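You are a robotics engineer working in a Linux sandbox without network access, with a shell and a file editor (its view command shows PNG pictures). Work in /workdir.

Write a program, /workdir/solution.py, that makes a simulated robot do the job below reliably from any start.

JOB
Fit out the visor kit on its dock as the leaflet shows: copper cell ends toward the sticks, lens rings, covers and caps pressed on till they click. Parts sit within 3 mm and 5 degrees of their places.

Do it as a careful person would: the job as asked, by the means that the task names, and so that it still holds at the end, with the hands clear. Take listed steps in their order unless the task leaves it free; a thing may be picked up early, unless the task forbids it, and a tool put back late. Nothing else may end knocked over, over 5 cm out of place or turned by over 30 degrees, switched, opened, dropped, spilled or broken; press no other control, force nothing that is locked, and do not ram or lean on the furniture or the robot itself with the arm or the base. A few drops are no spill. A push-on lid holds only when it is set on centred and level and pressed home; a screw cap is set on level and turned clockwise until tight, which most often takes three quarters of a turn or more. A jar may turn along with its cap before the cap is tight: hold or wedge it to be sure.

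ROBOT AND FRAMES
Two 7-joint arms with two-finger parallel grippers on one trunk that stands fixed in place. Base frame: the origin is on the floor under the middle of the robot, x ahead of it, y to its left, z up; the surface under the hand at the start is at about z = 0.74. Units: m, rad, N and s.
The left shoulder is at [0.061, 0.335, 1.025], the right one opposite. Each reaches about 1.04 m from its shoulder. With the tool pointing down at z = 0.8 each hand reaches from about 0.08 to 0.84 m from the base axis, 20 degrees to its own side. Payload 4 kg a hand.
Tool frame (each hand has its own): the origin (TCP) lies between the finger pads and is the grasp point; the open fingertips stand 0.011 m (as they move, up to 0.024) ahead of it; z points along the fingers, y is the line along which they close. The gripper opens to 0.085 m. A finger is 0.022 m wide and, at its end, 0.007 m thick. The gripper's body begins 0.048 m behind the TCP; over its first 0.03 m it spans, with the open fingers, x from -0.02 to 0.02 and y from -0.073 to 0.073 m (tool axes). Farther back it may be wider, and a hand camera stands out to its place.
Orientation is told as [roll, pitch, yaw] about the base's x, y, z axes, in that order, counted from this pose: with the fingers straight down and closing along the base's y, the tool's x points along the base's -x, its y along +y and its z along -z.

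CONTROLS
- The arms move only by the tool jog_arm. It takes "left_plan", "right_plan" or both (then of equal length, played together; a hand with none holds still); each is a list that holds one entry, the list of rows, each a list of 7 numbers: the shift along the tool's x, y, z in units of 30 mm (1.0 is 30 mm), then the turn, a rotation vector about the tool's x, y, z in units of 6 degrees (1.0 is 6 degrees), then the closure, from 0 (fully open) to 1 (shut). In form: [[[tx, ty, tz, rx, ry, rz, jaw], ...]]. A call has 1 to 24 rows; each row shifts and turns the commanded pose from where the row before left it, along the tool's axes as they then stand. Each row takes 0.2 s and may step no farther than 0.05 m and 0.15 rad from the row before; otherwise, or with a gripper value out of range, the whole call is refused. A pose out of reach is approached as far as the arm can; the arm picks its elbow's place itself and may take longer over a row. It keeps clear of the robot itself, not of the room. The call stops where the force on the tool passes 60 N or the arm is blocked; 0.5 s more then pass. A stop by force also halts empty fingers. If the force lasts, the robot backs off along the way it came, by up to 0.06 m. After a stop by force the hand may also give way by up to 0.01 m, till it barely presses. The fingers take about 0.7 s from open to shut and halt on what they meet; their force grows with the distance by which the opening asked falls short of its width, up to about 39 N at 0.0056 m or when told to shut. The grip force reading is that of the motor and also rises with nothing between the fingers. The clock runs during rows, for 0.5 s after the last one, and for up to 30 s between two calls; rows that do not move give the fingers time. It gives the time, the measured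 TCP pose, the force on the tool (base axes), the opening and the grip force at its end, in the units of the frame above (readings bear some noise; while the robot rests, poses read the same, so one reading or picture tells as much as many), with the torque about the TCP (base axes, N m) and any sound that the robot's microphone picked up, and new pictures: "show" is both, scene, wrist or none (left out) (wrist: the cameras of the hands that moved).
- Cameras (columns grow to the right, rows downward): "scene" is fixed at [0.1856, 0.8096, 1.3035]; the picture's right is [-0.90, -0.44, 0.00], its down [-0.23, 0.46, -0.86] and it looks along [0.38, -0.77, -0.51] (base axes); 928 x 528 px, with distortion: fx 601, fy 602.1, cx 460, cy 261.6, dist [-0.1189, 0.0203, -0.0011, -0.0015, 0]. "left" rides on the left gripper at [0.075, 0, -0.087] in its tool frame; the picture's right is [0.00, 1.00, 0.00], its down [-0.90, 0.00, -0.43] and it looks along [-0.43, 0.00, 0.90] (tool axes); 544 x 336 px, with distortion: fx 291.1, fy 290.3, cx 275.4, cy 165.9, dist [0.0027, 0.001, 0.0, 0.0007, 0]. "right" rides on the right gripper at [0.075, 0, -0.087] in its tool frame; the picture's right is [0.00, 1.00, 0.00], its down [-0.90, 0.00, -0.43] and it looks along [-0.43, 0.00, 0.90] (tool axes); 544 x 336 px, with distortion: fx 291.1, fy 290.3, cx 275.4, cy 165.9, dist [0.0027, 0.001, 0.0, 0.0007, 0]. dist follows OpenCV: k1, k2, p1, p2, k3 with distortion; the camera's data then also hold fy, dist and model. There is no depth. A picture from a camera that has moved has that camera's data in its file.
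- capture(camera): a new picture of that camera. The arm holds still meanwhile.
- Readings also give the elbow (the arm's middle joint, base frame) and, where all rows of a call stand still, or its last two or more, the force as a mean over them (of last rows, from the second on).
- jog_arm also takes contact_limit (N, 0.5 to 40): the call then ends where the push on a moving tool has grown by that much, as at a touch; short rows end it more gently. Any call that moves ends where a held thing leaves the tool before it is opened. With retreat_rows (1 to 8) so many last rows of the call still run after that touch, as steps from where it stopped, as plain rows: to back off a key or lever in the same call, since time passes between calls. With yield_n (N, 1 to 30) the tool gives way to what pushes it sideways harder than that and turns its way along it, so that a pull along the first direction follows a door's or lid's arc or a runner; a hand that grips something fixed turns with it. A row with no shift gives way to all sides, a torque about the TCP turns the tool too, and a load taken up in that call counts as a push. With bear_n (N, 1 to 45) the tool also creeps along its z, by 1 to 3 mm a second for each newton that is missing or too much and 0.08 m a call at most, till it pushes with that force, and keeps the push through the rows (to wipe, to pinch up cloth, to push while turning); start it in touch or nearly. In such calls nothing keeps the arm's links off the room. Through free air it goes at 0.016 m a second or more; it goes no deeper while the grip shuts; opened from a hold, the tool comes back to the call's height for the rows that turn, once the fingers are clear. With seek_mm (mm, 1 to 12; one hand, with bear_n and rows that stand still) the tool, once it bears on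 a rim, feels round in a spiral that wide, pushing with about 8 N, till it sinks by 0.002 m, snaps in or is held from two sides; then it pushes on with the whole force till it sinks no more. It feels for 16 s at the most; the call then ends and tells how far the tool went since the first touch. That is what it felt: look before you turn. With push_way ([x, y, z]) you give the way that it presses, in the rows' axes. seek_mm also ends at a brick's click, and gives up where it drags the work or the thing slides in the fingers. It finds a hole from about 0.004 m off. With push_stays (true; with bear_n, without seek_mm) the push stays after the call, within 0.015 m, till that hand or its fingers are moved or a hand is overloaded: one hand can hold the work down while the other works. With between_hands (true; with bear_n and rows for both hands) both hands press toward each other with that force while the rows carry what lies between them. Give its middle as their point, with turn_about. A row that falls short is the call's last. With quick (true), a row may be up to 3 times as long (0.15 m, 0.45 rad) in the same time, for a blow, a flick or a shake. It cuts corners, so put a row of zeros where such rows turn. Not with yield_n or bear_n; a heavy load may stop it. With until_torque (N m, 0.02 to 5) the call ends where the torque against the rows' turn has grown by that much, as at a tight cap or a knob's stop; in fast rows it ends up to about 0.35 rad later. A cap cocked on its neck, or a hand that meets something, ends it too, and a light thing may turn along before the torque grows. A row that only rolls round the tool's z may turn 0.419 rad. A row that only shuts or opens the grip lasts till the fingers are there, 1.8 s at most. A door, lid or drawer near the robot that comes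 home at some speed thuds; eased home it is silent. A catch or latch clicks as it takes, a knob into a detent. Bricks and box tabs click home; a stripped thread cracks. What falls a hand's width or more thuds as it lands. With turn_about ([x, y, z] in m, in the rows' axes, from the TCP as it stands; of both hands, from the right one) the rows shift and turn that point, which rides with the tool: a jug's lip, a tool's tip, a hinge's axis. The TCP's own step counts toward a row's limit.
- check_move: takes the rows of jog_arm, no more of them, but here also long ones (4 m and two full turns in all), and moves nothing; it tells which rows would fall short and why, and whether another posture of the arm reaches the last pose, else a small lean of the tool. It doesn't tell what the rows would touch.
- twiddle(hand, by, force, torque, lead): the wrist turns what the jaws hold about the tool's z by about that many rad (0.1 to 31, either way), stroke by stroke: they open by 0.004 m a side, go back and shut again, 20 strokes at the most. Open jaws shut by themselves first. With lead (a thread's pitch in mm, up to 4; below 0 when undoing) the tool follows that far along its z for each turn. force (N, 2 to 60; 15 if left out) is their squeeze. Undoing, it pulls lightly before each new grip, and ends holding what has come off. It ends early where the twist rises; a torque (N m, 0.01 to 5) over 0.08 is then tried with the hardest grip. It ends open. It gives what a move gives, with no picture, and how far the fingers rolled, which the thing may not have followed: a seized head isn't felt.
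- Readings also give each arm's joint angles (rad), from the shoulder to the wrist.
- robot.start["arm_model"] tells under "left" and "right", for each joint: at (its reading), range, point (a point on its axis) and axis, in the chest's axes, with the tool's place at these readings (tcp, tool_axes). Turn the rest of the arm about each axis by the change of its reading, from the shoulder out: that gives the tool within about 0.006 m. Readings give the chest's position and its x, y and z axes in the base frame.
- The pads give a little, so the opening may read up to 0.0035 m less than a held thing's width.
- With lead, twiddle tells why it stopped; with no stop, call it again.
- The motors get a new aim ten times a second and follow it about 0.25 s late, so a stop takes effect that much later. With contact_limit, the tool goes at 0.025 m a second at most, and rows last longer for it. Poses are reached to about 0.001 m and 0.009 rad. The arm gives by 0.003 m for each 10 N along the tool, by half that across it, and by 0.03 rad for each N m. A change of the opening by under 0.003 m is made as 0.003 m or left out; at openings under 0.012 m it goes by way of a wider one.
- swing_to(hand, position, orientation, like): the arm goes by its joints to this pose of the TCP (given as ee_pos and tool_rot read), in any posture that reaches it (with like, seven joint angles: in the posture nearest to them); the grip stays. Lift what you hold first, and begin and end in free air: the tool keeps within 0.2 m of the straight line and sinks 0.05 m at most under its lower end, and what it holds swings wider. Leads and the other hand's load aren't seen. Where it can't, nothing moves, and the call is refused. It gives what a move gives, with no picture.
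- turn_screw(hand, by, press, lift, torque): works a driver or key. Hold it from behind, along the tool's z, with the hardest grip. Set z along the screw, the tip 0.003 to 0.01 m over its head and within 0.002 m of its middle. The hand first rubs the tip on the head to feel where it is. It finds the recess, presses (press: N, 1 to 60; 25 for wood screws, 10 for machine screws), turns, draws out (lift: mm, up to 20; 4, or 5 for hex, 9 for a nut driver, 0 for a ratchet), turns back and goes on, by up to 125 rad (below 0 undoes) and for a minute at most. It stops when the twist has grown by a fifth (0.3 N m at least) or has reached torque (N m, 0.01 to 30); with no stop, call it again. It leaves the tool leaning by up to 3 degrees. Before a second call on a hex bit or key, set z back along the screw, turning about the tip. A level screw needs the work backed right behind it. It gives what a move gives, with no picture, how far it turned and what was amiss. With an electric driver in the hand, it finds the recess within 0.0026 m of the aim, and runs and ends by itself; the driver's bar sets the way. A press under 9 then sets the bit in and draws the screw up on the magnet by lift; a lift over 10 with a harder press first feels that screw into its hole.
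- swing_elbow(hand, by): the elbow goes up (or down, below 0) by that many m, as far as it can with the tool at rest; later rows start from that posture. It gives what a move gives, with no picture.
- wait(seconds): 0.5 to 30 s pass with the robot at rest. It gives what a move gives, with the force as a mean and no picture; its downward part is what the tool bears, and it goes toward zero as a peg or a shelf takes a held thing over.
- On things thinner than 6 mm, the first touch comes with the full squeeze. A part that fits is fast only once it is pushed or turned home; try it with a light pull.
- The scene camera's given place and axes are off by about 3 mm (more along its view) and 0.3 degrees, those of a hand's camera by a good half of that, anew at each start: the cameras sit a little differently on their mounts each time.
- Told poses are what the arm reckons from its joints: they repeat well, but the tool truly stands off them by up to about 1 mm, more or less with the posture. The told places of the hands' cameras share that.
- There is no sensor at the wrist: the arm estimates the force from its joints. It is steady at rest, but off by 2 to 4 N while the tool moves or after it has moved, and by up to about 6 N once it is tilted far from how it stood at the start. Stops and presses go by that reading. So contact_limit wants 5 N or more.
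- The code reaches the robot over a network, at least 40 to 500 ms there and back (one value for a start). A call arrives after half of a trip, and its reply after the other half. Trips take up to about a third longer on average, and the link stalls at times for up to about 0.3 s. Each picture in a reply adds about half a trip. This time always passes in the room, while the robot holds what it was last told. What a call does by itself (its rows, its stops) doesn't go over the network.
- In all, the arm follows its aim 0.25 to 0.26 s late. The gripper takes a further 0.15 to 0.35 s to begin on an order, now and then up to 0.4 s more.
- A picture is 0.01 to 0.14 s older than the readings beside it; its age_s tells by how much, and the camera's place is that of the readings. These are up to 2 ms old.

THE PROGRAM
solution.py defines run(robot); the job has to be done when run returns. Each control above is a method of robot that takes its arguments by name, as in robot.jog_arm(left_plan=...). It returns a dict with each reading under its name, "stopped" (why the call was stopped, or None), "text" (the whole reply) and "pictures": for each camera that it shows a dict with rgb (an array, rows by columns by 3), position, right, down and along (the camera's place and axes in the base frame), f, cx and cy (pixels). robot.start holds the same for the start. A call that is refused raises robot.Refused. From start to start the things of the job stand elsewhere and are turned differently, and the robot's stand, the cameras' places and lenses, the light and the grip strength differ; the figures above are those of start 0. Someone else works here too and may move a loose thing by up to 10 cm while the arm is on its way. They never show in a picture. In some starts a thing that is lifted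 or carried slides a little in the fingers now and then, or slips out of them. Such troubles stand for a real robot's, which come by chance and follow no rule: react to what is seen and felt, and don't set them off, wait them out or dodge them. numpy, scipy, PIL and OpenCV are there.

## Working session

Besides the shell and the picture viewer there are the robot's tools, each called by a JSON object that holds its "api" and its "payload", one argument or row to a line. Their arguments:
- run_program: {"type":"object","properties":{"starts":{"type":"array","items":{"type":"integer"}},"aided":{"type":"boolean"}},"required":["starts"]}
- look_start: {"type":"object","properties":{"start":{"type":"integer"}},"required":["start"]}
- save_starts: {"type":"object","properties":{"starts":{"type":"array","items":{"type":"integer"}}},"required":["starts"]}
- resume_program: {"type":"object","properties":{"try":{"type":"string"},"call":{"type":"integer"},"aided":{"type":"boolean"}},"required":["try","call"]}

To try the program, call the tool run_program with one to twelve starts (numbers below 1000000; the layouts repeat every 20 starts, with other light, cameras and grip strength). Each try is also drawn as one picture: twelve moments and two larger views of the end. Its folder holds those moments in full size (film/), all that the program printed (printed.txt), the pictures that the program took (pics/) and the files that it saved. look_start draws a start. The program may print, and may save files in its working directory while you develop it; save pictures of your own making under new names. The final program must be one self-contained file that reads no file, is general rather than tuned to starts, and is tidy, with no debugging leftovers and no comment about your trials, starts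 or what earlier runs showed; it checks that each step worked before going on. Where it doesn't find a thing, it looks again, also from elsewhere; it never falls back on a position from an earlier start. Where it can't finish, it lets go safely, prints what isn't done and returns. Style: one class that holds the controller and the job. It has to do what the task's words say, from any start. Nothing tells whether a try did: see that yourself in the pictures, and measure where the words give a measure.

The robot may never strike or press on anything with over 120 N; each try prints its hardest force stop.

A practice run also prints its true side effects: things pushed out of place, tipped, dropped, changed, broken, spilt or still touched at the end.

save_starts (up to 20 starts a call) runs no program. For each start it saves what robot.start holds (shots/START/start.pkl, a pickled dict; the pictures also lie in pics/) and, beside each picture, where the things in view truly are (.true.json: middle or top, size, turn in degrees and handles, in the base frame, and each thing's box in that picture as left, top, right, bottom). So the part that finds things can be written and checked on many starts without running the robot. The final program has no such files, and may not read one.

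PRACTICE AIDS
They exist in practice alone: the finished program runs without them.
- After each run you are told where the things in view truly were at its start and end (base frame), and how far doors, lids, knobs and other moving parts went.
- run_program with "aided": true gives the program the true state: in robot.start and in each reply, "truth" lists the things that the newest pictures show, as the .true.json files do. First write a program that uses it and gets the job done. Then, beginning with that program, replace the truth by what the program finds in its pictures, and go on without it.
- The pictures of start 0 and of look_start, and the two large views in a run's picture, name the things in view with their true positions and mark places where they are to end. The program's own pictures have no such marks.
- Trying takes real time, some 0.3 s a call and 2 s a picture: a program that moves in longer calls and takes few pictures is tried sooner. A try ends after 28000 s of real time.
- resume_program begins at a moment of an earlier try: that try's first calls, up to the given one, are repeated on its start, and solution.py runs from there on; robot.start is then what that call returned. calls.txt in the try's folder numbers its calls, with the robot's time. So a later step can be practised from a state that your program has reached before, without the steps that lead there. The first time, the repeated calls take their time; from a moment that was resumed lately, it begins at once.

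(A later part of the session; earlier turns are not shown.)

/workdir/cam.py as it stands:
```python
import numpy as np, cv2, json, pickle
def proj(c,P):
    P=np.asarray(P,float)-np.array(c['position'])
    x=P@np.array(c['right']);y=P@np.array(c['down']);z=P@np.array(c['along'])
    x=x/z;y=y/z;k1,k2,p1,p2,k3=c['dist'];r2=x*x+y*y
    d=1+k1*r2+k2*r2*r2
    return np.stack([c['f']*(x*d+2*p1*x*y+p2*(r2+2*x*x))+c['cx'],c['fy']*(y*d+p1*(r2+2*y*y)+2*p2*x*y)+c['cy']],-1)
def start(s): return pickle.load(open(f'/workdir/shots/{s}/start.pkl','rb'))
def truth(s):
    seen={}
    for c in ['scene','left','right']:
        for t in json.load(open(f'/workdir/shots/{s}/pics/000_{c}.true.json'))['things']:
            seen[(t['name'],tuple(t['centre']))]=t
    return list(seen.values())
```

```bash
cd /workdir; ls runs; head -90 runs/004*/printed.txt | cut -c1-260
```

```text
002_start12
003_start0
004_start0
swing right [ 0.3  -0.55  1.07] 14.1 [15.6 22.   2.4] [-18.5968  -4.396   74.0167] None [-0.7419  0.0432 -0.      1.7388  0.      1.3596 -2.0996] [-0.0291 -0.0132 -0.119   0.0082  0.016  -0.0086 -0.0194]
t: 14.1
left_ee_pos: [0.4492, 0.102, 1.0952]
left_tool_rot: [-0.002, 0.0, 0.0]
left_contact_force: [-0.9, 0.3, 0.8]
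left_ft_torque: [-0.09, -0.27, 0.07]
left_opening: 0.0853
left_grasp_force: 0.1
left_joint angles: [0.255, 0.365, -0.422, 1.283, 0.148, 1.524, 2.482]
left_elbow: [0.204, 0.2989, 1.4191]
right_ee_pos: [0.3156, -0.528, 1.0724]
right_tool_rot: [-0.019, 0.002, 0.374]
right_contact_force: [17.6, 32.8, 4.9]
right_ft_torque: [-1.83, 0.73, 1.78]
right_opening: 0.0827
right_grasp_force: 0.1
right_joint angles: [-0.771, 0.03, -0.119, 1.747, 0.016, 1.351, -2.119]
right_elbow: [0.065, -0.3421, 1.445]
chest position: [0.0006, 0.0013, 1.0247]
chest axes: [[1.0, 0.0, -0.0006], [0.0, 1.0, -0.0012], [0.0006, 0.0012, 1.0]]
go left [0.4496 0.1024 1.0952] 15.9 [-0.4 -0.4  0. ] [0. 0. 0.] None [ 0.255  0.365 -0.422  1.283  0.148  1.524  2.482] [-0.7, 0.3, 0.9] 0.0853 {"left joints allow a turn about the tool's z of": [0.698, -5.934]}
go left [0.45   0.1028 1.0952] 17.1 [ 0.3 -0.8  0.1] [0. 0. 0.] None [ 0.255  0.367 -0.422  1.279  0.148  1.525  2.484] [-1.0, 0.0, 0.9] 0.0853 {"left joints allow a turn about the tool's z of": [1.222, -5.934]}
go left [0.4504 0.1032 1.0952] 18.2 [-0.9  0.1  0.4] [0. 0. 0.] None [ 0.251  0.363 -0.422  1.283  0.147  1.524  2.485] [-1.7, 0.4, 1.7] 0.0853 {"left joints allow a turn about the tool's z of": [1.222, -5.934]}
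go left [0.4508 0.1036 1.0952] 19.3 [0.4 0.1 0.1] [0. 0. 0.] None [ 0.251  0.367 -0.422  1.281  0.148  1.524  2.487] [-1.1, 0.3, 1.5] 0.0853 {"left joints allow a turn about the tool's z of": [1.222, -5.934]}
(array([0.4, 0.1, 0.1]), array([0., 0., 0.]))
(array([0.4, 0.1, 0.1]), array([0., 0., 0.]))
(array([0.4, 0.1, 0.1]), array([0., 0., 0.]))
swing left [0.5086 0.032  0.9373] 25.1 [ 0.4   0.1  -0.22] [-2.001  0.998  2.001] None [0.5864 0.6284 0.     1.3291 0.     1.184  2.5552] [-0.0004  0.0016  0.003  -0.0041 -0.003   0.005   0.0018]
go left [0.5086 0.032  0.9373] 26.2 [-0.8  -0.7  -0.22] [-2.001  0.998  2.001] None [ 0.588  0.628  0.002  1.326 -0.002  1.187  2.553] [0.0, -0.6, 0.2] 0.0853 {"left joints allow a turn about the tool's z of": [1.222, -6.283]}
go left [0.5086 0.032  0.9373] 27.4 [-0.1   0.4   0.48] [ 1.9825 -5.007  -6.995 ] None [0.59  0.625 0.002 1.332 0.003 1.182 2.559] [0.0, -0.4, 0.7] 0.0853 {"left joints allow a turn about the tool's z of": [1.222, -6.283]}
go left [0.5086 0.032  0.9373] 29.1 [ 0.4   0.1  -0.42] [-3.004  3.997  2.006] None [ 0.583  0.63   0.     1.325 -0.003  1.187  2.557] [-0.1, -0.1, 0.6] 0.0853 {"left joints allow a turn about the tool's z of": [1.222, -6.283]}
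swing left [0.526  0.0324 0.9382] 34.5 [ 0.4997 -0.4894  0.1288] [ 2.     -0.0036 -2.    ] None [ 0.5198  0.6254  0.      1.337  -0.0959  1.1312  1.0906] [-0.0018  0.0016 -0.005  -0.005   0.0069  0.0048 -0.0046]
go left [0.526  0.0324 0.9382] 35.6 [ 0.0997  0.0106 -0.0712] [ 2.     -0.0036 -2.    ] None [ 0.518  0.627 -0.005  1.333 -0.089  1.134  1.087] [-2.0, -0.2, 0.1] 0.0853 {"left joints allow a turn about the tool's z of": [2.793, -4.712]}
go left [0.526  0.0324 0.9382] 36.7 [-0.8003  0.2106  0.4288] [-3.9996 -1.9904  2.2036] None [ 0.513  0.62  -0.007  1.344 -0.094  1.126  1.087] [-1.5, 0.5, 0.1] 0.0853 {"left joints allow a turn about the tool's z of": [2.793, -4.712]}
go left [0.526  0.0324 0.9382] 38.5 [ 0.2997  0.6106 -0.2712] [-4.     -0.0008  2.    ] None [ 0.513  0.623 -0.007  1.34  -0.094  1.127  1.087] [-2.3, 0.6, 0.7] 0.0853 {"left joints allow a turn about the tool's z of": [2.618, -4.712]}
swing left [0.5256 0.032  0.9382] 44.6 [-0.1106 -0.2006  0.1288] [-2.985   0.0048 -0.2995] None [ 0.6009  0.6032  0.      1.3779  0.0639  1.0787 -0.6272] [ 0.0121 -0.0032  0.024   0.0011 -0.0189 -0.0017  0.0142]
go left [0.5256 0.032  0.9382] 45.7 [-0.1106 -0.3006  0.0288] [-2.985   0.0048 -0.2995] None [ 0.613  0.6    0.024  1.379  0.045  1.077 -0.613] [-0.1, -0.7, 0.3] 0.0853 {"left joints allow a turn about the tool's z of": [4.363, -3.142]}
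go left [0.5256 0.032  0.9382] 46.9 [0.8894 0.5994 0.3288] [1.9968 3.9968 0.1957] None [ 0.614  0.606  0.026  1.368  0.047  1.089 -0.613] [-0.8, -1.0, -0.2] 0.0853 {"left joints allow a turn about the tool's z of": [4.363, -3.142]}
go left [0.5256 0.032  0.9382] 48.7 [-0.6106 -0.5006 -0.2712] [ 4.9665 -3.0129 -1.4934] None [ 0.621  0.602  0.028  1.377  0.054  1.08  -0.62 ] [-1.1, -1.3, 0.0] 0.0853 {"left joints allow a turn about the tool's z of": [4.363, -3.142]}
swing left [0.526  0.0316 0.9382] 54.3 [ 0.3997 -0.1106 -0.2712] [-2.     -0.0006 -1.    ] None [ 0.6151  0.7041  0.      1.189   0.0845  1.3073 -2.2112] [ 0.0119  0.0009  0.023  -0.002  -0.0145  0.0017  0.0122]
go left [0.526  0.0316 0.9382] 55.5 [-0.0003  0.5894  0.5288] [-2.     -0.0006 -1.    ] None [ 0.625  0.702  0.023  1.189  0.07   1.307 -2.199] [0.5, 2.3, 1.3] 0.0853 {"left joints allow a turn about the tool's z of": [5.934, -1.396]}
go left [0.526  0.0316 0.9382] 56.7 [-1.0003 -0.5106  0.1288] [-2.     -0.0006 -1.    ] None [ 0.628  0.702  0.023  1.19   0.07   1.307 -2.201] [0.7, 2.4, 1.1] 0.0853 {"left joints allow a turn about the tool's z of": [5.934, -1.396]}
go left [0.526  0.0316 0.9382] 58.5 [ 0.8997 -0.4106 -0.2712] [-2.     -0.0006 -1.    ] None [ 0.627  0.705  0.023  1.185  0.07   1.309 -2.197] [0.6, 2.6, 1.0] 0.0853 {"left joints allow a turn about the tool's z of": [5.934, -1.396]}
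swing left [ 0.4837 -0.0116  0.93  ] 70.0 [ 0.5101 -0.0359  0.5   ] [ 3.592  -3.4782  3.    ] None [ 0.8195  0.6537 -0.      1.3404  0.2713  1.1733  1.4133] [ 0.0135  0.0023  0.019  -0.0074 -0.0073  0.0067  0.0037]
go left [ 0.4837 -0.0116  0.9275] 71.1 [-0.2899 -0.3359 -0.4027] [-2.2586  6.2738 -5.2665] None [0.824 0.658 0.012 1.339 0.258 1.169 1.429] [0.5, -1.8, 0.6] 0.0853 {"left joints allow a turn about the tool's z of": [1.92, -5.411]}
go left [ 0.4837 -0.0116  0.9275] 72.2 [-0.5899  0.5641  0.5973] [ 0.7184 -0.6956  3.    ] None [0.831 0.654 0.017 1.344 0.264 1.168 1.415] [0.8, -1.6, 0.3] 0.0853 {"left joints allow a turn about the tool's z of": [1.92, -5.411]}
go left [ 0.4837 -0.0116  0.93  ] 73.9 [ 0.6101 -0.4359 -0.7   ] [ 0.7184 -0.6956  3.    ] None [0.829 0.658 0.017 1.333 0.262 1.176 1.417] [0.6, -0.7, -0.4] 0.0853 {"left joints allow a turn about the tool's z of": [1.92, -5.411]}
swing left [0.5839 0.244  0.93  ] 78.8 [ 0.2  0.  -0.3] [2. 0. 0.] None [-0.1013  0.6558 -0.466   1.3731  0.3005  1.1826  2.7467] [ 0.0033  0.0122 -0.002  -0.0131  0.0085  0.0004 -0.0047]
go left [0.5839 0.244  0.8375] 80.3 [-0.1  -0.3  -0.48] [-5.001   1.9975  1.005 ] None [-0.089  0.782 -0.438  1.48   0.368  0.962  2.693] [0.2, 0.8, -0.2] 0.0853 {"left joints allow a turn about the tool's z of": [0.873, -6.283]}
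go left [0.5839 0.244  0.8375] 81.4 [-0.4  -0.4   0.72] [ 5.   -4.    0.01] None [-0.082  0.777 -0.431  1.485  0.375  0.96   2.684] [-0.3, 0.1, -0.6] 0.0853 {"left joints allow a turn about the tool's z of": [0.873, -6.283]}
go left [0.5839 0.244  0.93  ] 83.4 [0.4 0.6 0.3] [-4.     1.     0.002] None [-0.112  0.674 -0.489  1.356  0.319  1.19   2.738] [0.2, 1.6, 0.8] 0.0853 {"left joints allow a turn about the tool's z of": [0.698, -6.283]}
swing left [0.565  0.2701 0.93  ] 88.0 [ 0.3792 -0.3413  0.2   ] [-2.9948  3.9833 -1.4053] None [ 0.0573  0.5656  0.      1.4749 -0.1122  1.098   1.5653] [-0.0083  0.0014 -0.012  -0.0069  0.0062  0.009  -0.0033]
go left [0.565  0.2701 0.8352] 89.5 [ 0.0792  0.4587 -0.1261] [ 2.0006 -2.9849  2.2965] None [ 0.056  0.688 -0.002  1.6   -0.127  0.848  1.597] [-0.4, 1.0, 1.5] 0.0853 {"left joints allow a turn about the tool's z of": [2.443, -5.411]}
go left [0.565  0.2701 0.8352] 90.7 [-0.2208 -0.0413 -0.2261] [ 1.9985 -4.9761  1.4942] None [ 0.058  0.688 -0.002  1.602 -0.127  0.846  1.595] [-1.0, 0.9, 1.1] 0.0853 {"left joints allow a turn about the tool's z of": [2.443, -5.411]}
go left [0.565  0.2701 0.93  ] 92.8 [-0.0208  0.4587  0.7   ] [-2.9994  1.9906  0.7973] None [ 0.049  0.564 -0.009  1.473 -0.11   1.103  1.564] [0.0, 0.6, 0.2] 0.0853 {"left joints allow a turn about the tool's z of": [2.443, -5.236]}
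swing left [0.5389 0.244  0.93  ] 98.9 [ 0.1413 -0.4416 -0.1   ] [-1.9891  1.002   0.9866] None [ 0.1895  0.4623  0.      1.656   0.0233  0.9251 -0.201 ] [ 0.0095 -0.0013  0.014  -0.001  -0.0093  0.0019  0.006 ]
go left [0.5389 0.244  0.8352] 100.5 [-0.1587  0.5584 -0.2261] [-1.9891  1.002   0.9866] None [ 0.197  0.602  0.014  1.777  0.016  0.663 -0.197] [-1.1, 0.3, 0.2] 0.0853 {"left joints allow a turn about the tool's z of": [4.189, -3.84]}
go left [0.5389 0.244  0.8352] 101.6 [-0.3587  0.0584 -0.1261] [-1.9891  1.002   0.9866] None [ 0.199  0.602  0.014  1.778  0.016  0.661 -0.199] [-1.5, 0.4, 0.4] 0.0853 {"left joints allow a turn about the tool's z of": [4.189, -3.84]}
go left [0.5389 0.244  0.93  ] 103.7 [-0.4587 -0.6416  1.1   ] [ 1.9865 -5.0012  2.2046] None [ 0.204  0.456  0.017  1.662  0.019  0.922 -0.201] [1.4, 1.2, -1.9] 0.0853 {"left joints allow a turn about the tool's z of": [4.189, -3.84]}
swing left [0.565  0.2179 0.93  ] 109.6 [ 0.1792 -0.5587  0.    ] [-2.0013  0.9925  1.0988] None [ 0.276   0.6067  0.      1.4     0.1047  1.1643 -1.8905] [ 0.022  -0.0007  0.038  -0.002  -0.0247  0.0017  0.0195]
go left [0.565  0.2179 0.8352] 111.1 [ 0.3792  0.9413 -0.2261] [-2.0003  0.9945 -0.9012] None [ 0.304  0.724  0.052  1.518  0.077  0.929 -1.883] [-0.2, 0.2, 1.5] 0.0853 {"left joints allow a turn about the tool's z of": [5.76, -2.094]}
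go left [0.565  0.2179 0.8352] 112.2 [-0.8208 -0.6587  0.1739] [-2.0003  0.9945 -0.9012] None [ 0.307  0.723  0.052  1.522  0.077  0.927 -1.887] [-0.5, 0.4, 0.7] 0.0853 {"left joints allow a turn about the tool's z of": [5.76, -2.094]}
go left [0.565  0.2179 0.93  ] 114.3 [-0.0208 -0.2587  0.9   ] [ 1.0015 -4.9745 -1.5017] None [ 0.3    0.6    0.037  1.405  0.086  1.159 -1.874] [0.2, 2.0, -0.4] 0.0853 {"left joints allow a turn about the tool's z of": [5.585, -2.094]}
swing left [0.5651 0.2441 0.93  ] 126.3 [-0.5928 -0.4956 -0.2   ] [-0.8506  4.8718  3.7364] None [0.3022 0.507  0.     1.6087 0.279  0.93   1.8826] [-0.0332  0.003  -0.052  -0.0067  0.03    0.016  -0.0286]
go left [0.5651 0.2441 0.8399] 127.9 [ 0.7072  0.0044 -0.5716] [ 2.2278 -4.8772 -4.4996] None [0.311 0.639 0.009 1.721 0.351 0.695 1.782] [0.8, -0.4, 1.4] 0.0853 {"left joints allow a turn about the tool's z of": [1.745, -6.109]}
go left [0.5651 0.2441 0.8399] 129.0 [-0.0928  0.6044  0.5284] [-2.8736  2.7825  3.    ] None [0.3   0.639 0.002 1.714 0.342 0.705 1.787] [1.3, -0.1, 0.8] 0.0853 {"left joints allow a turn about the tool's z of": [1.745, -6.109]}
go left [0.5651 0.2441 0.93  ] 131.1 [ 0.3072 -0.1956  0.3   ] [-2.7852  0.0016  0.5071] None [ 0.269  0.508 -0.049  1.604  0.305  0.939  1.862] [0.6, 0.7, -1.4] 0.0853 {"left joints allow a turn about the tool's z of": [1.745, -6.109]}
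swing left [0.565  0.2958 0.93  ] 134.6 [-0.1413 -0.1145 -0.1   ] [-3.0058  2.624   4.5578] None [-0.2223  0.6328  0.      1.4819 -0.5257  1.1989  2.0316] [-0.0147 -0.0008 -0.024   0.0021  0.0127 -0.0029 -0.0136]
go left [0.565  0.2958 0.8194] 136.1 [0.5587 0.7855 0.1764] [-3.0066 -1.7423 -5.0385] None [-0.253  0.798 -0.045  1.581 -0.567  0.962  2.173] [0.4, 0.8, 0.9] 0.0853 {"left joints allow a turn about the tool's z of": [2.094, -5.585]}
go left [0.565  0.2958 0.8194] 137.2 [-0.0413 -0.5145 -0.3236] [ 0.9933 -1.7594 -5.042 ] None [-0.25   0.798 -0.044  1.585 -0.567  0.956  2.169] [0.4, 0.9, 0.9] 0.0853 {"left joints allow a turn about the tool's z of": [2.269, -5.585]}
go left [0.565  0.2958 0.93  ] 139.3 [-0.4413 -0.5145  0.6   ] [8.9961 1.7793 5.049 ] None [-0.236  0.625 -0.03   1.487 -0.501  1.185  2.004] [-0.2, 0.8, -0.8] 0.0853 {"left joints allow a turn about the tool's z of": [2.269, -5.585]}
no ik
swing left [0.5235 0.387  0.93  ] 154.1 [ 0.3 -0.6 -0.2] [-1.997  2.003 -2.998] None [ 0.2406  0.5336  0.5562  1.6155 -0.3092  1.0814 -2.7418] [ 0.0144 -0.0156  0.0148  0.0145  0.0002  0.0046  0.0068]
go left [0.5235 0.387  0.8056] 156.6 [0.2 0.8 0.6] [ 0.0075 -3.      5.    ] None [ 0.194  0.705  0.489  1.777 -0.452  0.768 -2.621] [0.9, 1.0, 0.3] 0.0853 {"left joints allow a turn about the tool's z of": [6.283, -1.047]}
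go left [0.5235 0.387  0.8056] 157.8 [ 0.4  0.5 -0.4] [-0.003 -2.    -3.   ] None [ 0.192  0.707  0.485  1.777 -0.45   0.768 -2.613] [0.1, 1.4, 0.1] 0.0853 {"left joints allow a turn about the tool's z of": [6.283, -1.047]}
go left [0.5235 0.387  0.93  ] 160.9 [ 0.1 -0.3  0. ] [ 2.0075  4.997  -3.005 ] None [ 0.274  0.524  0.6    1.628 -0.319  1.093 -2.724] [-0.4, -0.1, 0.2] 0.0853 {"left joints allow a turn about the tool's z of": [6.283, -1.047]}
swing left [0.498  0.4178 0.93  ] 175.3 [-0.0245 -0.2235 -0.7   ] [-0.9985  4.9751  0.4983] None [-0.2647  0.4577 -0.      1.6639 -0.1114  1.049   1.8932] [-0.0183  0.0013 -0.028  -0.0019  0.0174  0.003  -0.0152]
go left [0.498  0.4178 0.8028] 177.7 [0.6755 0.4765 1.2185] [ 2.     -0.0026 -1.    ] None [-0.298  0.66  -0.051  1.806 -0.096  0.703  1.904] [0.3, -0.5, -0.1] 0.0853 {"left joints allow a turn about the tool's z of": [2.269, -5.934]}
go left [0.498  0.4178 0.8028] 178.9 [ 0.2755  0.0765 -0.3815] [ 2.     -0.0026 -1.    ] None [-0.298  0.661 -0.051  1.81  -0.096  0.698  1.904] [1.2, 0.5, 0.2] 0.0853 {"left joints allow a turn about the tool's z of": [2.269, -5.934]}
go left [0.498  0.4178 0.93  ] 182.0 [-0.4245 -0.4235 -1.1   ] [-7.0051 -3.9695 -0.5867] None [-0.295  0.456 -0.037  1.669 -0.101  1.044  1.887] [1.2, 1.0, 1.4] 0.0853 {"left joints allow a turn about the tool's z of": [2.269, -5.934]}
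swing left [0.4672 0.387  0.93  ] 188.1 [ 0.2235 -0.5491 -0.7   ] [-3.9792  2.0024  1.6046] None [-0.1506  0.3101  0.      1.9007 -0.0205  0.832   0.1652] [ 0.0096  0.0009  0.014   0.0003 -0.0095  0.004   0.0078]
go left [0.4672 0.387  0.8028] 190.5 [0.4235 1.2509 1.1185] [-1.993  -2.9978  0.7973] None [-0.154  0.55   0.003  2.058 -0.042  0.431  0.194] [-1.4, 0.3, 1.0] 0.0853 {"left joints allow a turn about the tool's z of": [4.014, -4.363]}
go left [0.4672 0.387  0.8028] 191.6 [-0.4765 -0.0491 -0.3815] [5.9736 3.9964 2.5871] None [-0.136  0.553  0.014  2.058 -0.037  0.433  0.18 ] [-1.1, 0.6, 1.5] 0.0853 {"left joints allow a turn about the tool's z of": [4.014, -4.363]}
go left [0.4672 0.387  0.93  ] 194.8 [-0.2765  0.0509 -0.8   ] [-4.0094 -4.9757 -9.4093] None [-0.143  0.305  0.016  1.909 -0.035  0.824  0.19 ] [-0.4, 1.8, 1.6] 0.0853 {"left joints allow a turn about the tool's z of": [4.014, -4.363]}
swing left [0.498  0.3562 0.93  ] 201.1 [ 0.4755 -0.1765 -0.6   ] [-4.0006  1.9892 -0.8043] None [ 0.0108  0.4257  0.      1.7174  0.1187  1.0028 -1.6465] [ 0.0052  0.0003  0.01   -0.0014 -0.0067  0.0022  0.0075]
go left [0.498  0.3562 0.8028] 203.6 [0.4755 0.4235 1.6185] [ 1.0026 -1.9886  0.7993] None [ 0.026  0.632  0.021  1.866  0.15   0.648 -1.7  ] [0.9, 0.4, -0.3] 0.0853 {"left joints allow a turn about the tool's z of": [5.585, -2.443]}
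go left [0.498  0.3562 0.8028] 204.8 [-0.4245  0.3235 -0.8815] [ 1.0026 -1.9886  0.7993] None [ 0.026  0.635  0.023  1.869  0.15   0.641 -1.702] [0.8, 0.2, -0.2] 0.0853 {"left joints allow a turn about the tool's z of": [5.585, -2.443]}
go left [0.498  0.3562 0.93  ] 207.9 [-0.4245 -0.1765 -0.5   ] [ 1.0026 -1.9886  0.7993] None [ 0.028  0.422  0.021  1.723  0.112  1.    -1.642] [1.6, 0.8, 0.2] 0.0853 {"left joints allow a turn about the tool's z of": [5.585, -2.618]}
swing left [0.5058 0.395  0.93  ] 220.0 [ 0.6976  0.3663 -0.4   ] [-2.022  -2.0882  2.2578] None [-0.0257  0.3463  0.      1.8772  0.2555  0.754   2.195 ] [-0.0373 -0.0003 -0.045  -0.0012  0.0205  0.002  -0.02  ]
go left [0.5058 0.395  0.8102] 222.3 [-0.8024 -0.6337 -0.1114] [-2.022  -2.0882  2.2578] None [0.019 0.569 0.065 2.025 0.367 0.389 2.042] [-1.6, 0.9, 1.2] 0.0853 {"left joints allow a turn about the tool's z of": [1.745, -6.283]}
```

```bash
cd /workdir; ls runs/004_start0 | head; python3 - <<'E'
import re,numpy as np,pickle,cv2
E=[];last=None
for l in open('runs/004_start0/printed.txt'):
    if l.startswith(('go','swing ')):
        g=re.findall(r'\[([^\]]*)\]',l)
        e=np.array((g[1]+' '+g[2]).split(),float)
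        if l.startswith('go') and last is not None and last[0]==g[0] and last[2].startswith('go'): E.append((last[1],e))
        last=(g[0],e,l)
E=np.array(E);print(len(E),E.std(0),[np.corrcoef(E[:,0,i],E[:,1,i])[0,1].round(2) for i in range(6)])
L=pickle.load(open('runs/004_start0/log.pkl','rb'))
print([(i,l['tag']) for i,l in enumerate(L)])
from scipy.spatial.transform import Rotation as Rot
for l in L[:8]:
    c=l['pic'];h=l['hand'];d=l['state'];R=Rot.from_euler('xyz',d[h+'_tool_rot']).as_matrix()@np.diag([-1,1,-1])
    print(np.round(R.T@(np.array(c['position'])-d[h+'_ee_pos']),4),np.round(R.T@c['along'],4),np.round(R.T@c['right'],4),c['age_s'])
def mont(idx,name,cols=3,f=1.2):
    ims=[cv2.putText(cv2.resize(L[i]['pic']['rgb'][:,:,::-1],None,fx=f,fy=f,interpolation=cv2.INTER_CUBIC),str(i),(5,20),0,0.7,(0,255,255),2) for i in idx]
    while len(ims)%cols: ims.append(ims[0]*0)
    cv2.imwrite(name,np.vstack([np.hstack(ims[i:i+cols]) for i in range(0,len(ims),cols)]))
mont([1,4,6,10,11,13,15,16,17,18,19,20],'v/a.png')
E
```

```text
calls.txt
film
film.png
log.pkl
pics
printed.txt
solution.py
43 [[0.51145708 0.44015699 0.62015325 2.30751707 2.92233882 3.18864275]
 [0.52212963 0.45217218 0.60862332 2.77762056 2.84231054 2.91606563]] [np.float64(-0.39), np.float64(-0.32), np.float64(-0.83), np.float64(-0.17), np.float64(-0.18), np.float64(-0.26)]
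[(0, 'dock'), (1, 'dock'), (2, 'dock'), (3, 'dock'), (4, 'dock'), (5, 'wand'), (6, 'wand'), (7, 'wand'), (8, 'wand'), (9, 'wand'), (10, 'wand'), (11, 'cover'), (12, 'cover'), (13, 'cover'), (14, 'cover'), (15, 'cover'), (16, 'visor'), (17, 'dock'), (18, 'dock'), (19, 'dock'), (20, 'dock'), (21, 'dock'), (22, 'pack'), (23, 'pack'), (24, 'pack'), (25, 'pack'), (26, 'pack'), (27, 'pack'), (28, 'pack'), (29, 'ring'), (30, 'ring'), (31, 'ring'), (32, 'ring'), (33, 'ring'), (34, 'pad'), (35, 'jaw'), (36, 'jaw'), (37, 'jaw')]
[ 0.0755  0.0005 -0.0872] [-4.303e-01 -4.000e-04  9.027e-01] [5.e-04 1.e+00 5.e-04] 0.122
[ 0.0744  0.0004 -0.0871] [-0.4301  0.0015  0.9027] [ 3.0e-04  1.0e+00 -1.5e-03] 0.107
[ 0.0742 -0.0001 -0.0869] [-0.4311 -0.0011  0.9023] [-1.2e-03  1.0e+00  7.0e-04] 0.115
[ 0.0756 -0.0006 -0.0872] [-4.296e-01 -5.000e-04  9.030e-01] [-3.e-04  1.e+00  5.e-04] 0.099
[ 0.0758  0.0008 -0.0871] [-4.305e-01  2.000e-04  9.026e-01] [ 0.e+00  1.e+00 -2.e-04] 0.102
[ 0.0759  0.0004 -0.0873] [-4.294e-01  2.000e-04  9.030e-01] [7.e-04 1.e+00 1.e-04] 0.112
[ 0.075   0.0007 -0.0868] [-4.303e-01  9.000e-04  9.027e-01] [ 3.e-04  1.e+00 -1.e-03] 0.104
[ 0.0742 -0.0001 -0.0875] [-4.298e-01 -5.000e-04  9.029e-01] [0.e+00 1.e+00 6.e-04] 0.102
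```

View /workdir/v/a.png

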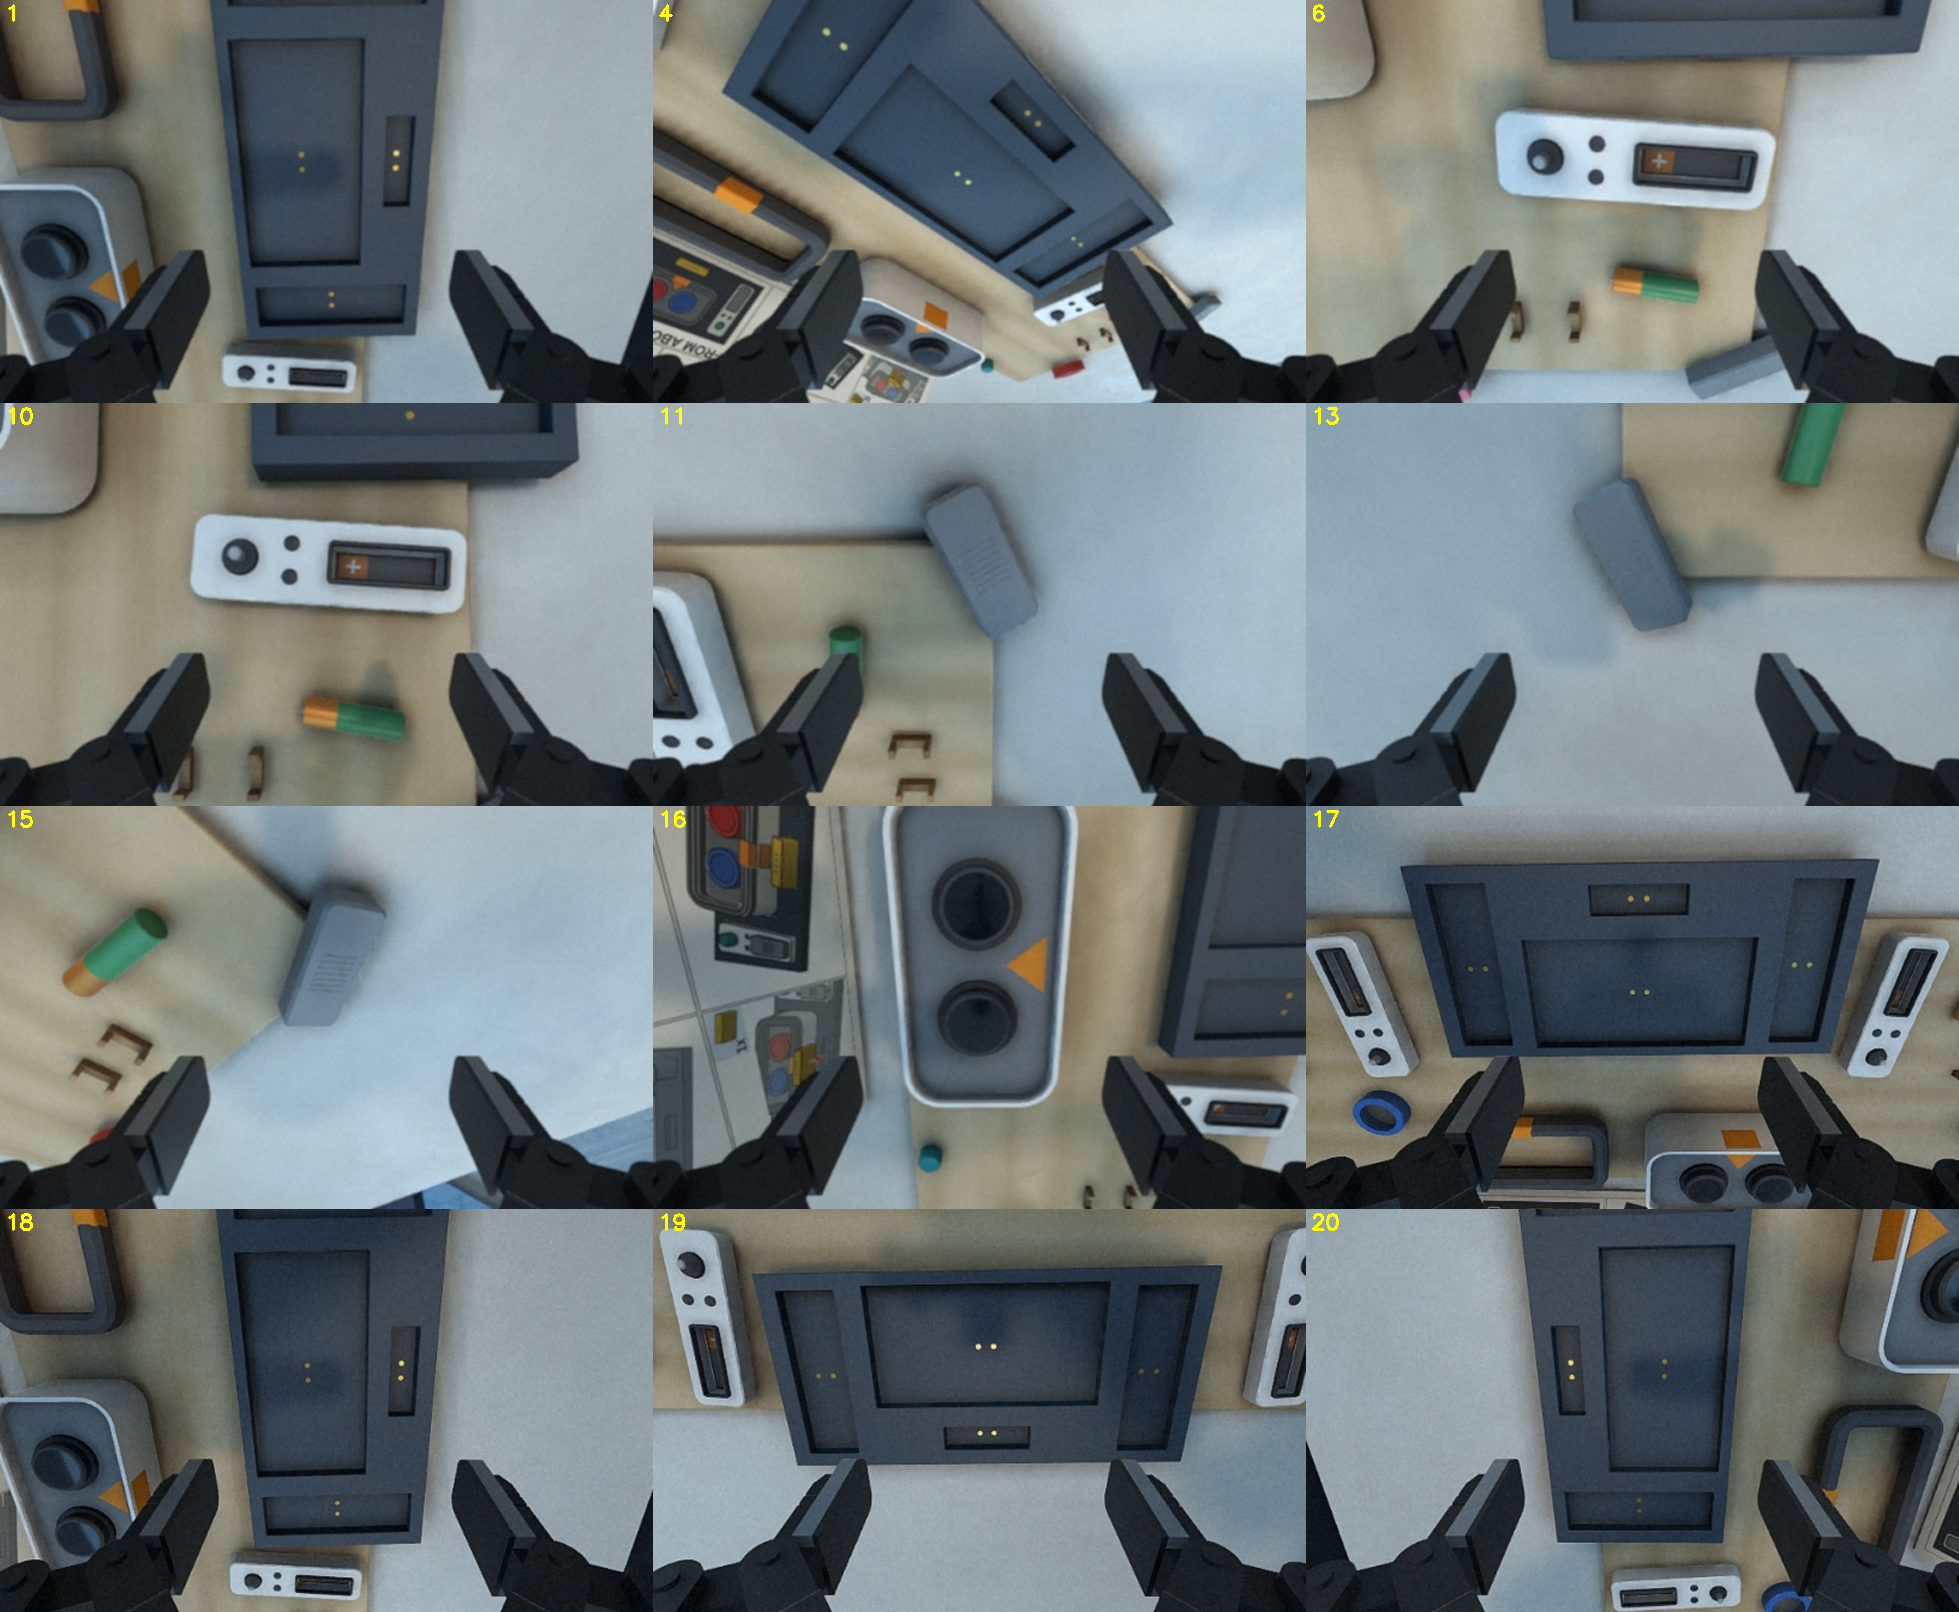

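```bash
cd /workdir; cat > ba.py <<'E'
import numpy as np,pickle,cv2
from cam import *
from scipy.spatial.transform import Rotation as Rot
from scipy.optimize import least_squares
np.set_printoptions(precision=3,suppress=True,linewidth=200)
L=pickle.load(open('runs/004_start0/log.pkl','rb'))
loc=np.array([[x+d,y,0] for x,y in[(0,0.02),(0,-0.053),(-0.133,0),(0.133,0)] for d in(-0.006,0.006)])
Rd=Rot.from_euler('z',-89,degrees=True).as_matrix()
P0=loc@Rd.T+[0.526,0.032,0.759]
def dots(c,P):
    im=c['rgb'].astype(float);y=np.clip((im[...,0]+im[...,1])/2-im[...,2]+12,0,None)
    out=[]
    uv=proj(c,P)
    for k in range(0,8,2):
        m=uv[k:k+2].mean(0).astype(int);r=int(np.linalg.norm(uv[k]-uv[k+1])*1.3)
        if m[0]<r or m[1]<r or m[0]>543-r or m[1]>335-r: continue
        w=im[m[1]-r:m[1]+r,m[0]-r:m[0]+r,:2].sum(2);w=w-np.median(w)
        n,lab,st,cen=cv2.connectedComponentsWithStats((w>0.4*w.max()).astype(np.uint8))
        if n!=3 or st[1:,4].max()>90: continue
        q=[]
        for j in(1,2):
            mk=cv2.dilate((lab==j).astype(np.uint8),np.ones((5,5)))*np.clip(w,0,None)
            M=cv2.moments(mk);q.append([M['m10']/M['m00']+m[0]-r,M['m01']/M['m00']+m[1]-r])
        q=np.array(q)
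        if (q[1]-q[0])@(uv[k+1]-uv[k])<0:q=q[::-1]
        out+=[(k,q[0]),(k+1,q[1])]
    return out
def fk(m,q):
    T=np.eye(4);T[:3,:3]=np.array(m['tool_axes']).T;T[:3,3]=m['tcp']
    for i in range(6,-1,-1):
        R=Rot.from_rotvec(np.array(m['axis'][i])/np.linalg.norm(m['axis'][i])*(q[i]-m['at'][i])).as_matrix();p=np.array(m['point'][i])
        A=np.eye(4);A[:3,:3]=R;A[:3,3]=p-R@p;T=A@T
    return T
am=start(0)['arm_model']
Rm=np.array([[0,1,0],[-0.9027,0,-0.4302],[-0.4302,0,0.9027]]).T
def camof(l,mode):
    c=l['pic'];h=l['hand'];d=l['state']
    if mode=='cam': return np.array(c['position']),np.array([c['right'],c['down'],c['along']]).T
    if mode=='tool':
        R=Rot.from_euler('xyz',d[h+'_tool_rot']).as_matrix()@np.diag([-1,1,-1]);p=np.array(d[h+'_ee_pos'])
    else:
        T=fk(am[h],d[h+'_joint angles']);R=T[:3,:3];p=T[:3,3]+d['chest position']
    return p+R@[0.075,0,-0.0872],R@Rm
if __name__=='__main__':
  for h in('left','right'):
    V=[(l,dots(l['pic'],P0)) for l in L if l['hand']==h];V=[v for v in V if len(v[1])>=2]
    print(h,[len(v[1]) for v in V])
    for mode in('cam','tool','joint'):
        def res(x):
            o=[]
            for l,D in V:
                p,R=camof(l,mode);p=p+R@x[:3];R=R@Rot.from_rotvec(x[3:6]).as_matrix()
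                c=dict(l['pic'],position=p,right=R[:,0],down=R[:,1],along=R[:,2])
                P=x[6:].reshape(8,3)
                o+=[proj(c,P[k])-q for k,q in D]
            return np.r_[np.ravel(o),x[:3]/0.002*0.3,x[3:6]/0.003*0.3]
        r=least_squares(res,np.r_[np.zeros(6),P0.ravel()],x_scale=0.001)
        print(mode,r.fun[:-6].std(),r.x[:6]*1000)
        if mode=='cam':print(((r.x[6:].reshape(8,3)-[0.526,0.032,0])@Rd*1000).T)
  for l in L:
    a,b,c=[camof(l,m) for m in('cam','tool','joint')]
    print((a[0]-b[0])*1e3,(a[0]-c[0])*1e3,(b[0]-c[0])*1e3,Rot.from_matrix(a[1]@b[1].T).as_rotvec()*1e3)
E
python3 ba.py
```

```text
left [8, 6, 8, 6, 8, 2, 2, 2, 2]
cam 0.12076829732343343 [ 0.522  0.341 -0.977 -0.971  0.114 -0.572]
[[  -6.331    5.943   -6.393    5.597 -136.227 -124.319  123.866  135.885]
 [  21.402   21.328  -53.748  -53.786   -0.316   -0.36    -1.039   -1.044]
 [ 761.996  762.255  760.404  760.435  761.86   761.977  762.056  761.669]]
tool 0.20111669402872615 [ 0.699  0.848 -2.703 -1.555 -0.279 -0.441]
joint 0.5228316348007517 [-0.475  2.118 -3.96   0.73   3.564  0.644]
right [8, 6, 8, 6, 8, 4, 2, 2, 2]
cam 0.20093469435239533 [-0.46  -0.18  -3.247 -1.846 -4.123 -2.763]
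[[  -6.72     5.343   -6.767    5.2   -136.592 -124.731  123.136  134.879]
 [  20.41    20.378  -54.53   -54.587   -1.207   -1.314   -1.593   -1.609]
 [ 761.849  761.978  760.553  760.449  761.033  761.147  761.8    762.096]]
tool 0.2263671761099887 [-0.796  0.682 -3.257  1.174 -3.256 -2.573]
joint 0.3716414108940155 [ 0.457  3.149 -9.196  1.802 -6.34  -3.464]
[-0.466  0.546 -0.024] [-0.113  0.641 -0.293] [ 0.353  0.095 -0.27 ] [-0.558 -0.091  0.465]
[-0.404  0.542 -0.115] [-0.874 -0.617 -0.465] [-0.469 -1.16  -0.35 ] [-0.068  1.502  0.207]
[-0.796  0.08  -0.387] [-1.088 -0.158 -1.008] [-0.292 -0.238 -0.621] [ 0.815  0.95  -1.104]
[-0.613  0.592  0.08 ] [-0.941  0.257 -0.408] [-0.328 -0.335 -0.488] [ 0.658  0.481 -0.289]
[-1.098  0.049 -0.24 ] [-0.881  0.106 -0.519] [ 0.217  0.056 -0.28 ] [ 0.403 -0.059  0.06 ]
[-0.852  0.436  0.102] [-0.829 -0.647 -0.402] [ 0.023 -1.083 -0.503] [-0.107  0.868  0.676]
[-0.677  0.008 -0.419] [-0.481 -0.06   0.023] [ 0.197 -0.069  0.442] [0.067 0.973 0.15 ]
[-0.814  0.052  0.214] [-1.14   0.409 -0.906] [-0.325  0.356 -1.12 ] [ 0.556 -0.418  0.088]
[-0.401  0.592  0.18 ] [-0.347 -0.202 -0.389] [ 0.053 -0.794 -0.569] [0.248 0.797 0.618]
[-1.228 -0.088  0.49 ] [-1.75  -0.526  0.342] [-0.522 -0.438 -0.148] [ 1.13  -1.251 -2.229]
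[-0.662  0.524  0.342] [-1.332 -0.778  0.27 ] [-0.671 -1.302 -0.073] [-0.601 -0.038  0.583]
[-0.826 -0.126  0.35 ] [-0.442 -0.845 -0.004] [ 0.384 -0.72  -0.355] [-0.747 -0.011 -1.597]
[-0.981 -0.192 -0.12 ] [-1.109 -0.542 -0.738] [-0.127 -0.351 -0.618] [-0.468  1.593  0.373]
[-0.697 -0.004  0.514] [-1.042 -0.34  -0.727] [-0.345 -0.336 -1.241] [-0.159 -0.628 -1.908]
[-0.807  0.175  0.282] [-1.299 -0.591 -0.788] [-0.492 -0.766 -1.07 ] [0.487 0.518 0.305]
[-0.799  0.265  0.061] [-0.926  0.02  -0.123] [-0.127 -0.245 -0.184] [ 0.058  0.182 -0.061]
[-0.789  0.242 -0.013] [-0.855  0.181 -0.183] [-0.066 -0.061 -0.171] [ 0.68   0.776 -0.324]
[ 0.225 -0.388  0.45 ] [ 1.001 -0.12   1.29 ] [0.777 0.268 0.84 ] [ 1.366 -0.972 -0.688]
[-0.085 -0.664  0.251] [0.158 0.131 0.346] [0.243 0.795 0.095] [ 0.386 -0.295  0.216]
[0.081 0.054 0.449] [ 0.149 -0.305  1.333] [ 0.068 -0.359  0.884] [-1.201  1.252 -0.005]
[-0.139  0.204  0.713] [0.004 0.178 1.666] [ 0.143 -0.025  0.953] [-0.221  1.185 -0.389]
[0.344 0.101 0.35 ] [-0.062 -0.063  0.078] [-0.405 -0.164 -0.272] [-1.757  0.03   0.534]
[ 0.325 -0.25   0.85 ] [ 0.239 -0.465  0.598] [-0.086 -0.215 -0.252] [ 0.488 -0.882 -0.684]
[ 0.156 -0.187  0.814] [-0.157 -0.618  0.933] [-0.313 -0.431  0.119] [ 0.343 -0.237 -0.256]
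[0.253 0.221 0.52 ] [ 0.268 -0.068  0.337] [ 0.015 -0.289 -0.183] [0.382 1.03  0.284]
[ 0.219 -0.314  0.614] [-0.355 -0.048  0.76 ] [-0.574  0.266  0.146] [ 0.323  0.769 -0.07 ]
[ 0.104 -0.533  0.267] [ 0.25  -0.012  0.232] [ 0.145  0.521 -0.036] [ 0.367  1.505 -0.206]
[-0.038  0.148  0.642] [ 0.18  -0.142  1.23 ] [ 0.218 -0.29   0.588] [-0.226  0.474 -0.02 ]
[-0.027  0.014  0.796] [-0.603  0.632  0.52 ] [-0.576  0.619 -0.276] [0.245 1.211 0.506]
[ 0.1  -0.05  0.4 ] [-0.262 -0.06   0.763] [-0.362 -0.01   0.363] [ 0.114 -0.538 -0.548]
[ 0.191 -0.282  0.148] [0.653 0.627 1.325] [0.462 0.909 1.176] [ 0.497  1.18  -1.109]
[0.292 0.204 0.38 ] [-0.075  0.691 -0.012] [-0.368  0.487 -0.392] [-0.475  0.198 -0.791]
[ 0.076 -0.114  0.614] [-0.469  0.164  0.042] [-0.545  0.278 -0.572] [ 1.055 -0.59   0.142]
[ 0.117 -0.144  0.878] [0.102 0.049 0.953] [-0.015  0.193  0.075] [-0.013  0.535 -0.611]
[0.212 0.08  1.048] [ 0.282 -0.362  0.929] [ 0.07  -0.443 -0.12 ] [0.367 0.063 0.822]
[0.228 0.053 0.222] [0.059 0.179 0.648] [-0.169  0.126  0.426] [-0.794  0.652 -0.6  ]
[ 0.228 -0.136  0.453] [0.059 0.179 0.648] [-0.169  0.315  0.195] [ 1.189  0.702 -0.668]
[0.228 0.053 0.322] [0.059 0.179 0.648] [-0.169  0.126  0.326] [-0.811  0.699 -0.667]
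```

```bash
cd /workdir; cat > vw.py <<'E'
import cv2,numpy as np
def grid(ims,name,cols=3):
    ims=list(ims)
    H=max(i.shape[0] for i in ims);W=max(i.shape[1] for i in ims)
    ims=[np.pad(i,((0,H-i.shape[0]),(0,W-i.shape[1]),(0,0))) for i in ims]
    while len(ims)%cols: ims.append(ims[0]*0)
    cv2.imwrite(name,np.vstack([np.hstack(ims[i:i+cols]) for i in range(0,len(ims),cols)]))
def crop(rgb,x,y,w,h,f,txt='',g=1.0):
    im=cv2.getRectSubPix(np.ascontiguousarray(rgb[:,:,::-1]),(w,h),(float(int(x))+0.5*(w%2==0),float(int(y))+0.5*(h%2==0)))
    im=(255*(im/255.)**g).astype(np.uint8)
    return cv2.putText(cv2.resize(im,None,fx=f,fy=f,interpolation=cv2.INTER_CUBIC),str(txt),(5,20),0,0.6,(0,255,255),2)
E
python3 - <<'E'
import pickle
from vw import *
L=pickle.load(open('runs/004_start0/log.pkl','rb'))
R=lambda i:L[i]['pic']['rgb']
grid([crop(R(i),275,140,170,140,2.6,i,0.7) for i in (22,23,24,26,27,28,29,32)]+[crop(R(16),275,130,220,180,2,16,0.6),crop(R(34),275,130,220,180,2,34,0.6),crop(R(6),330,130,130,105,3.4,6,0.6),crop(R(9),275,130,220,180,2,9,0.6)],'v/a.png',4)
E
```

```text
(no output)
```

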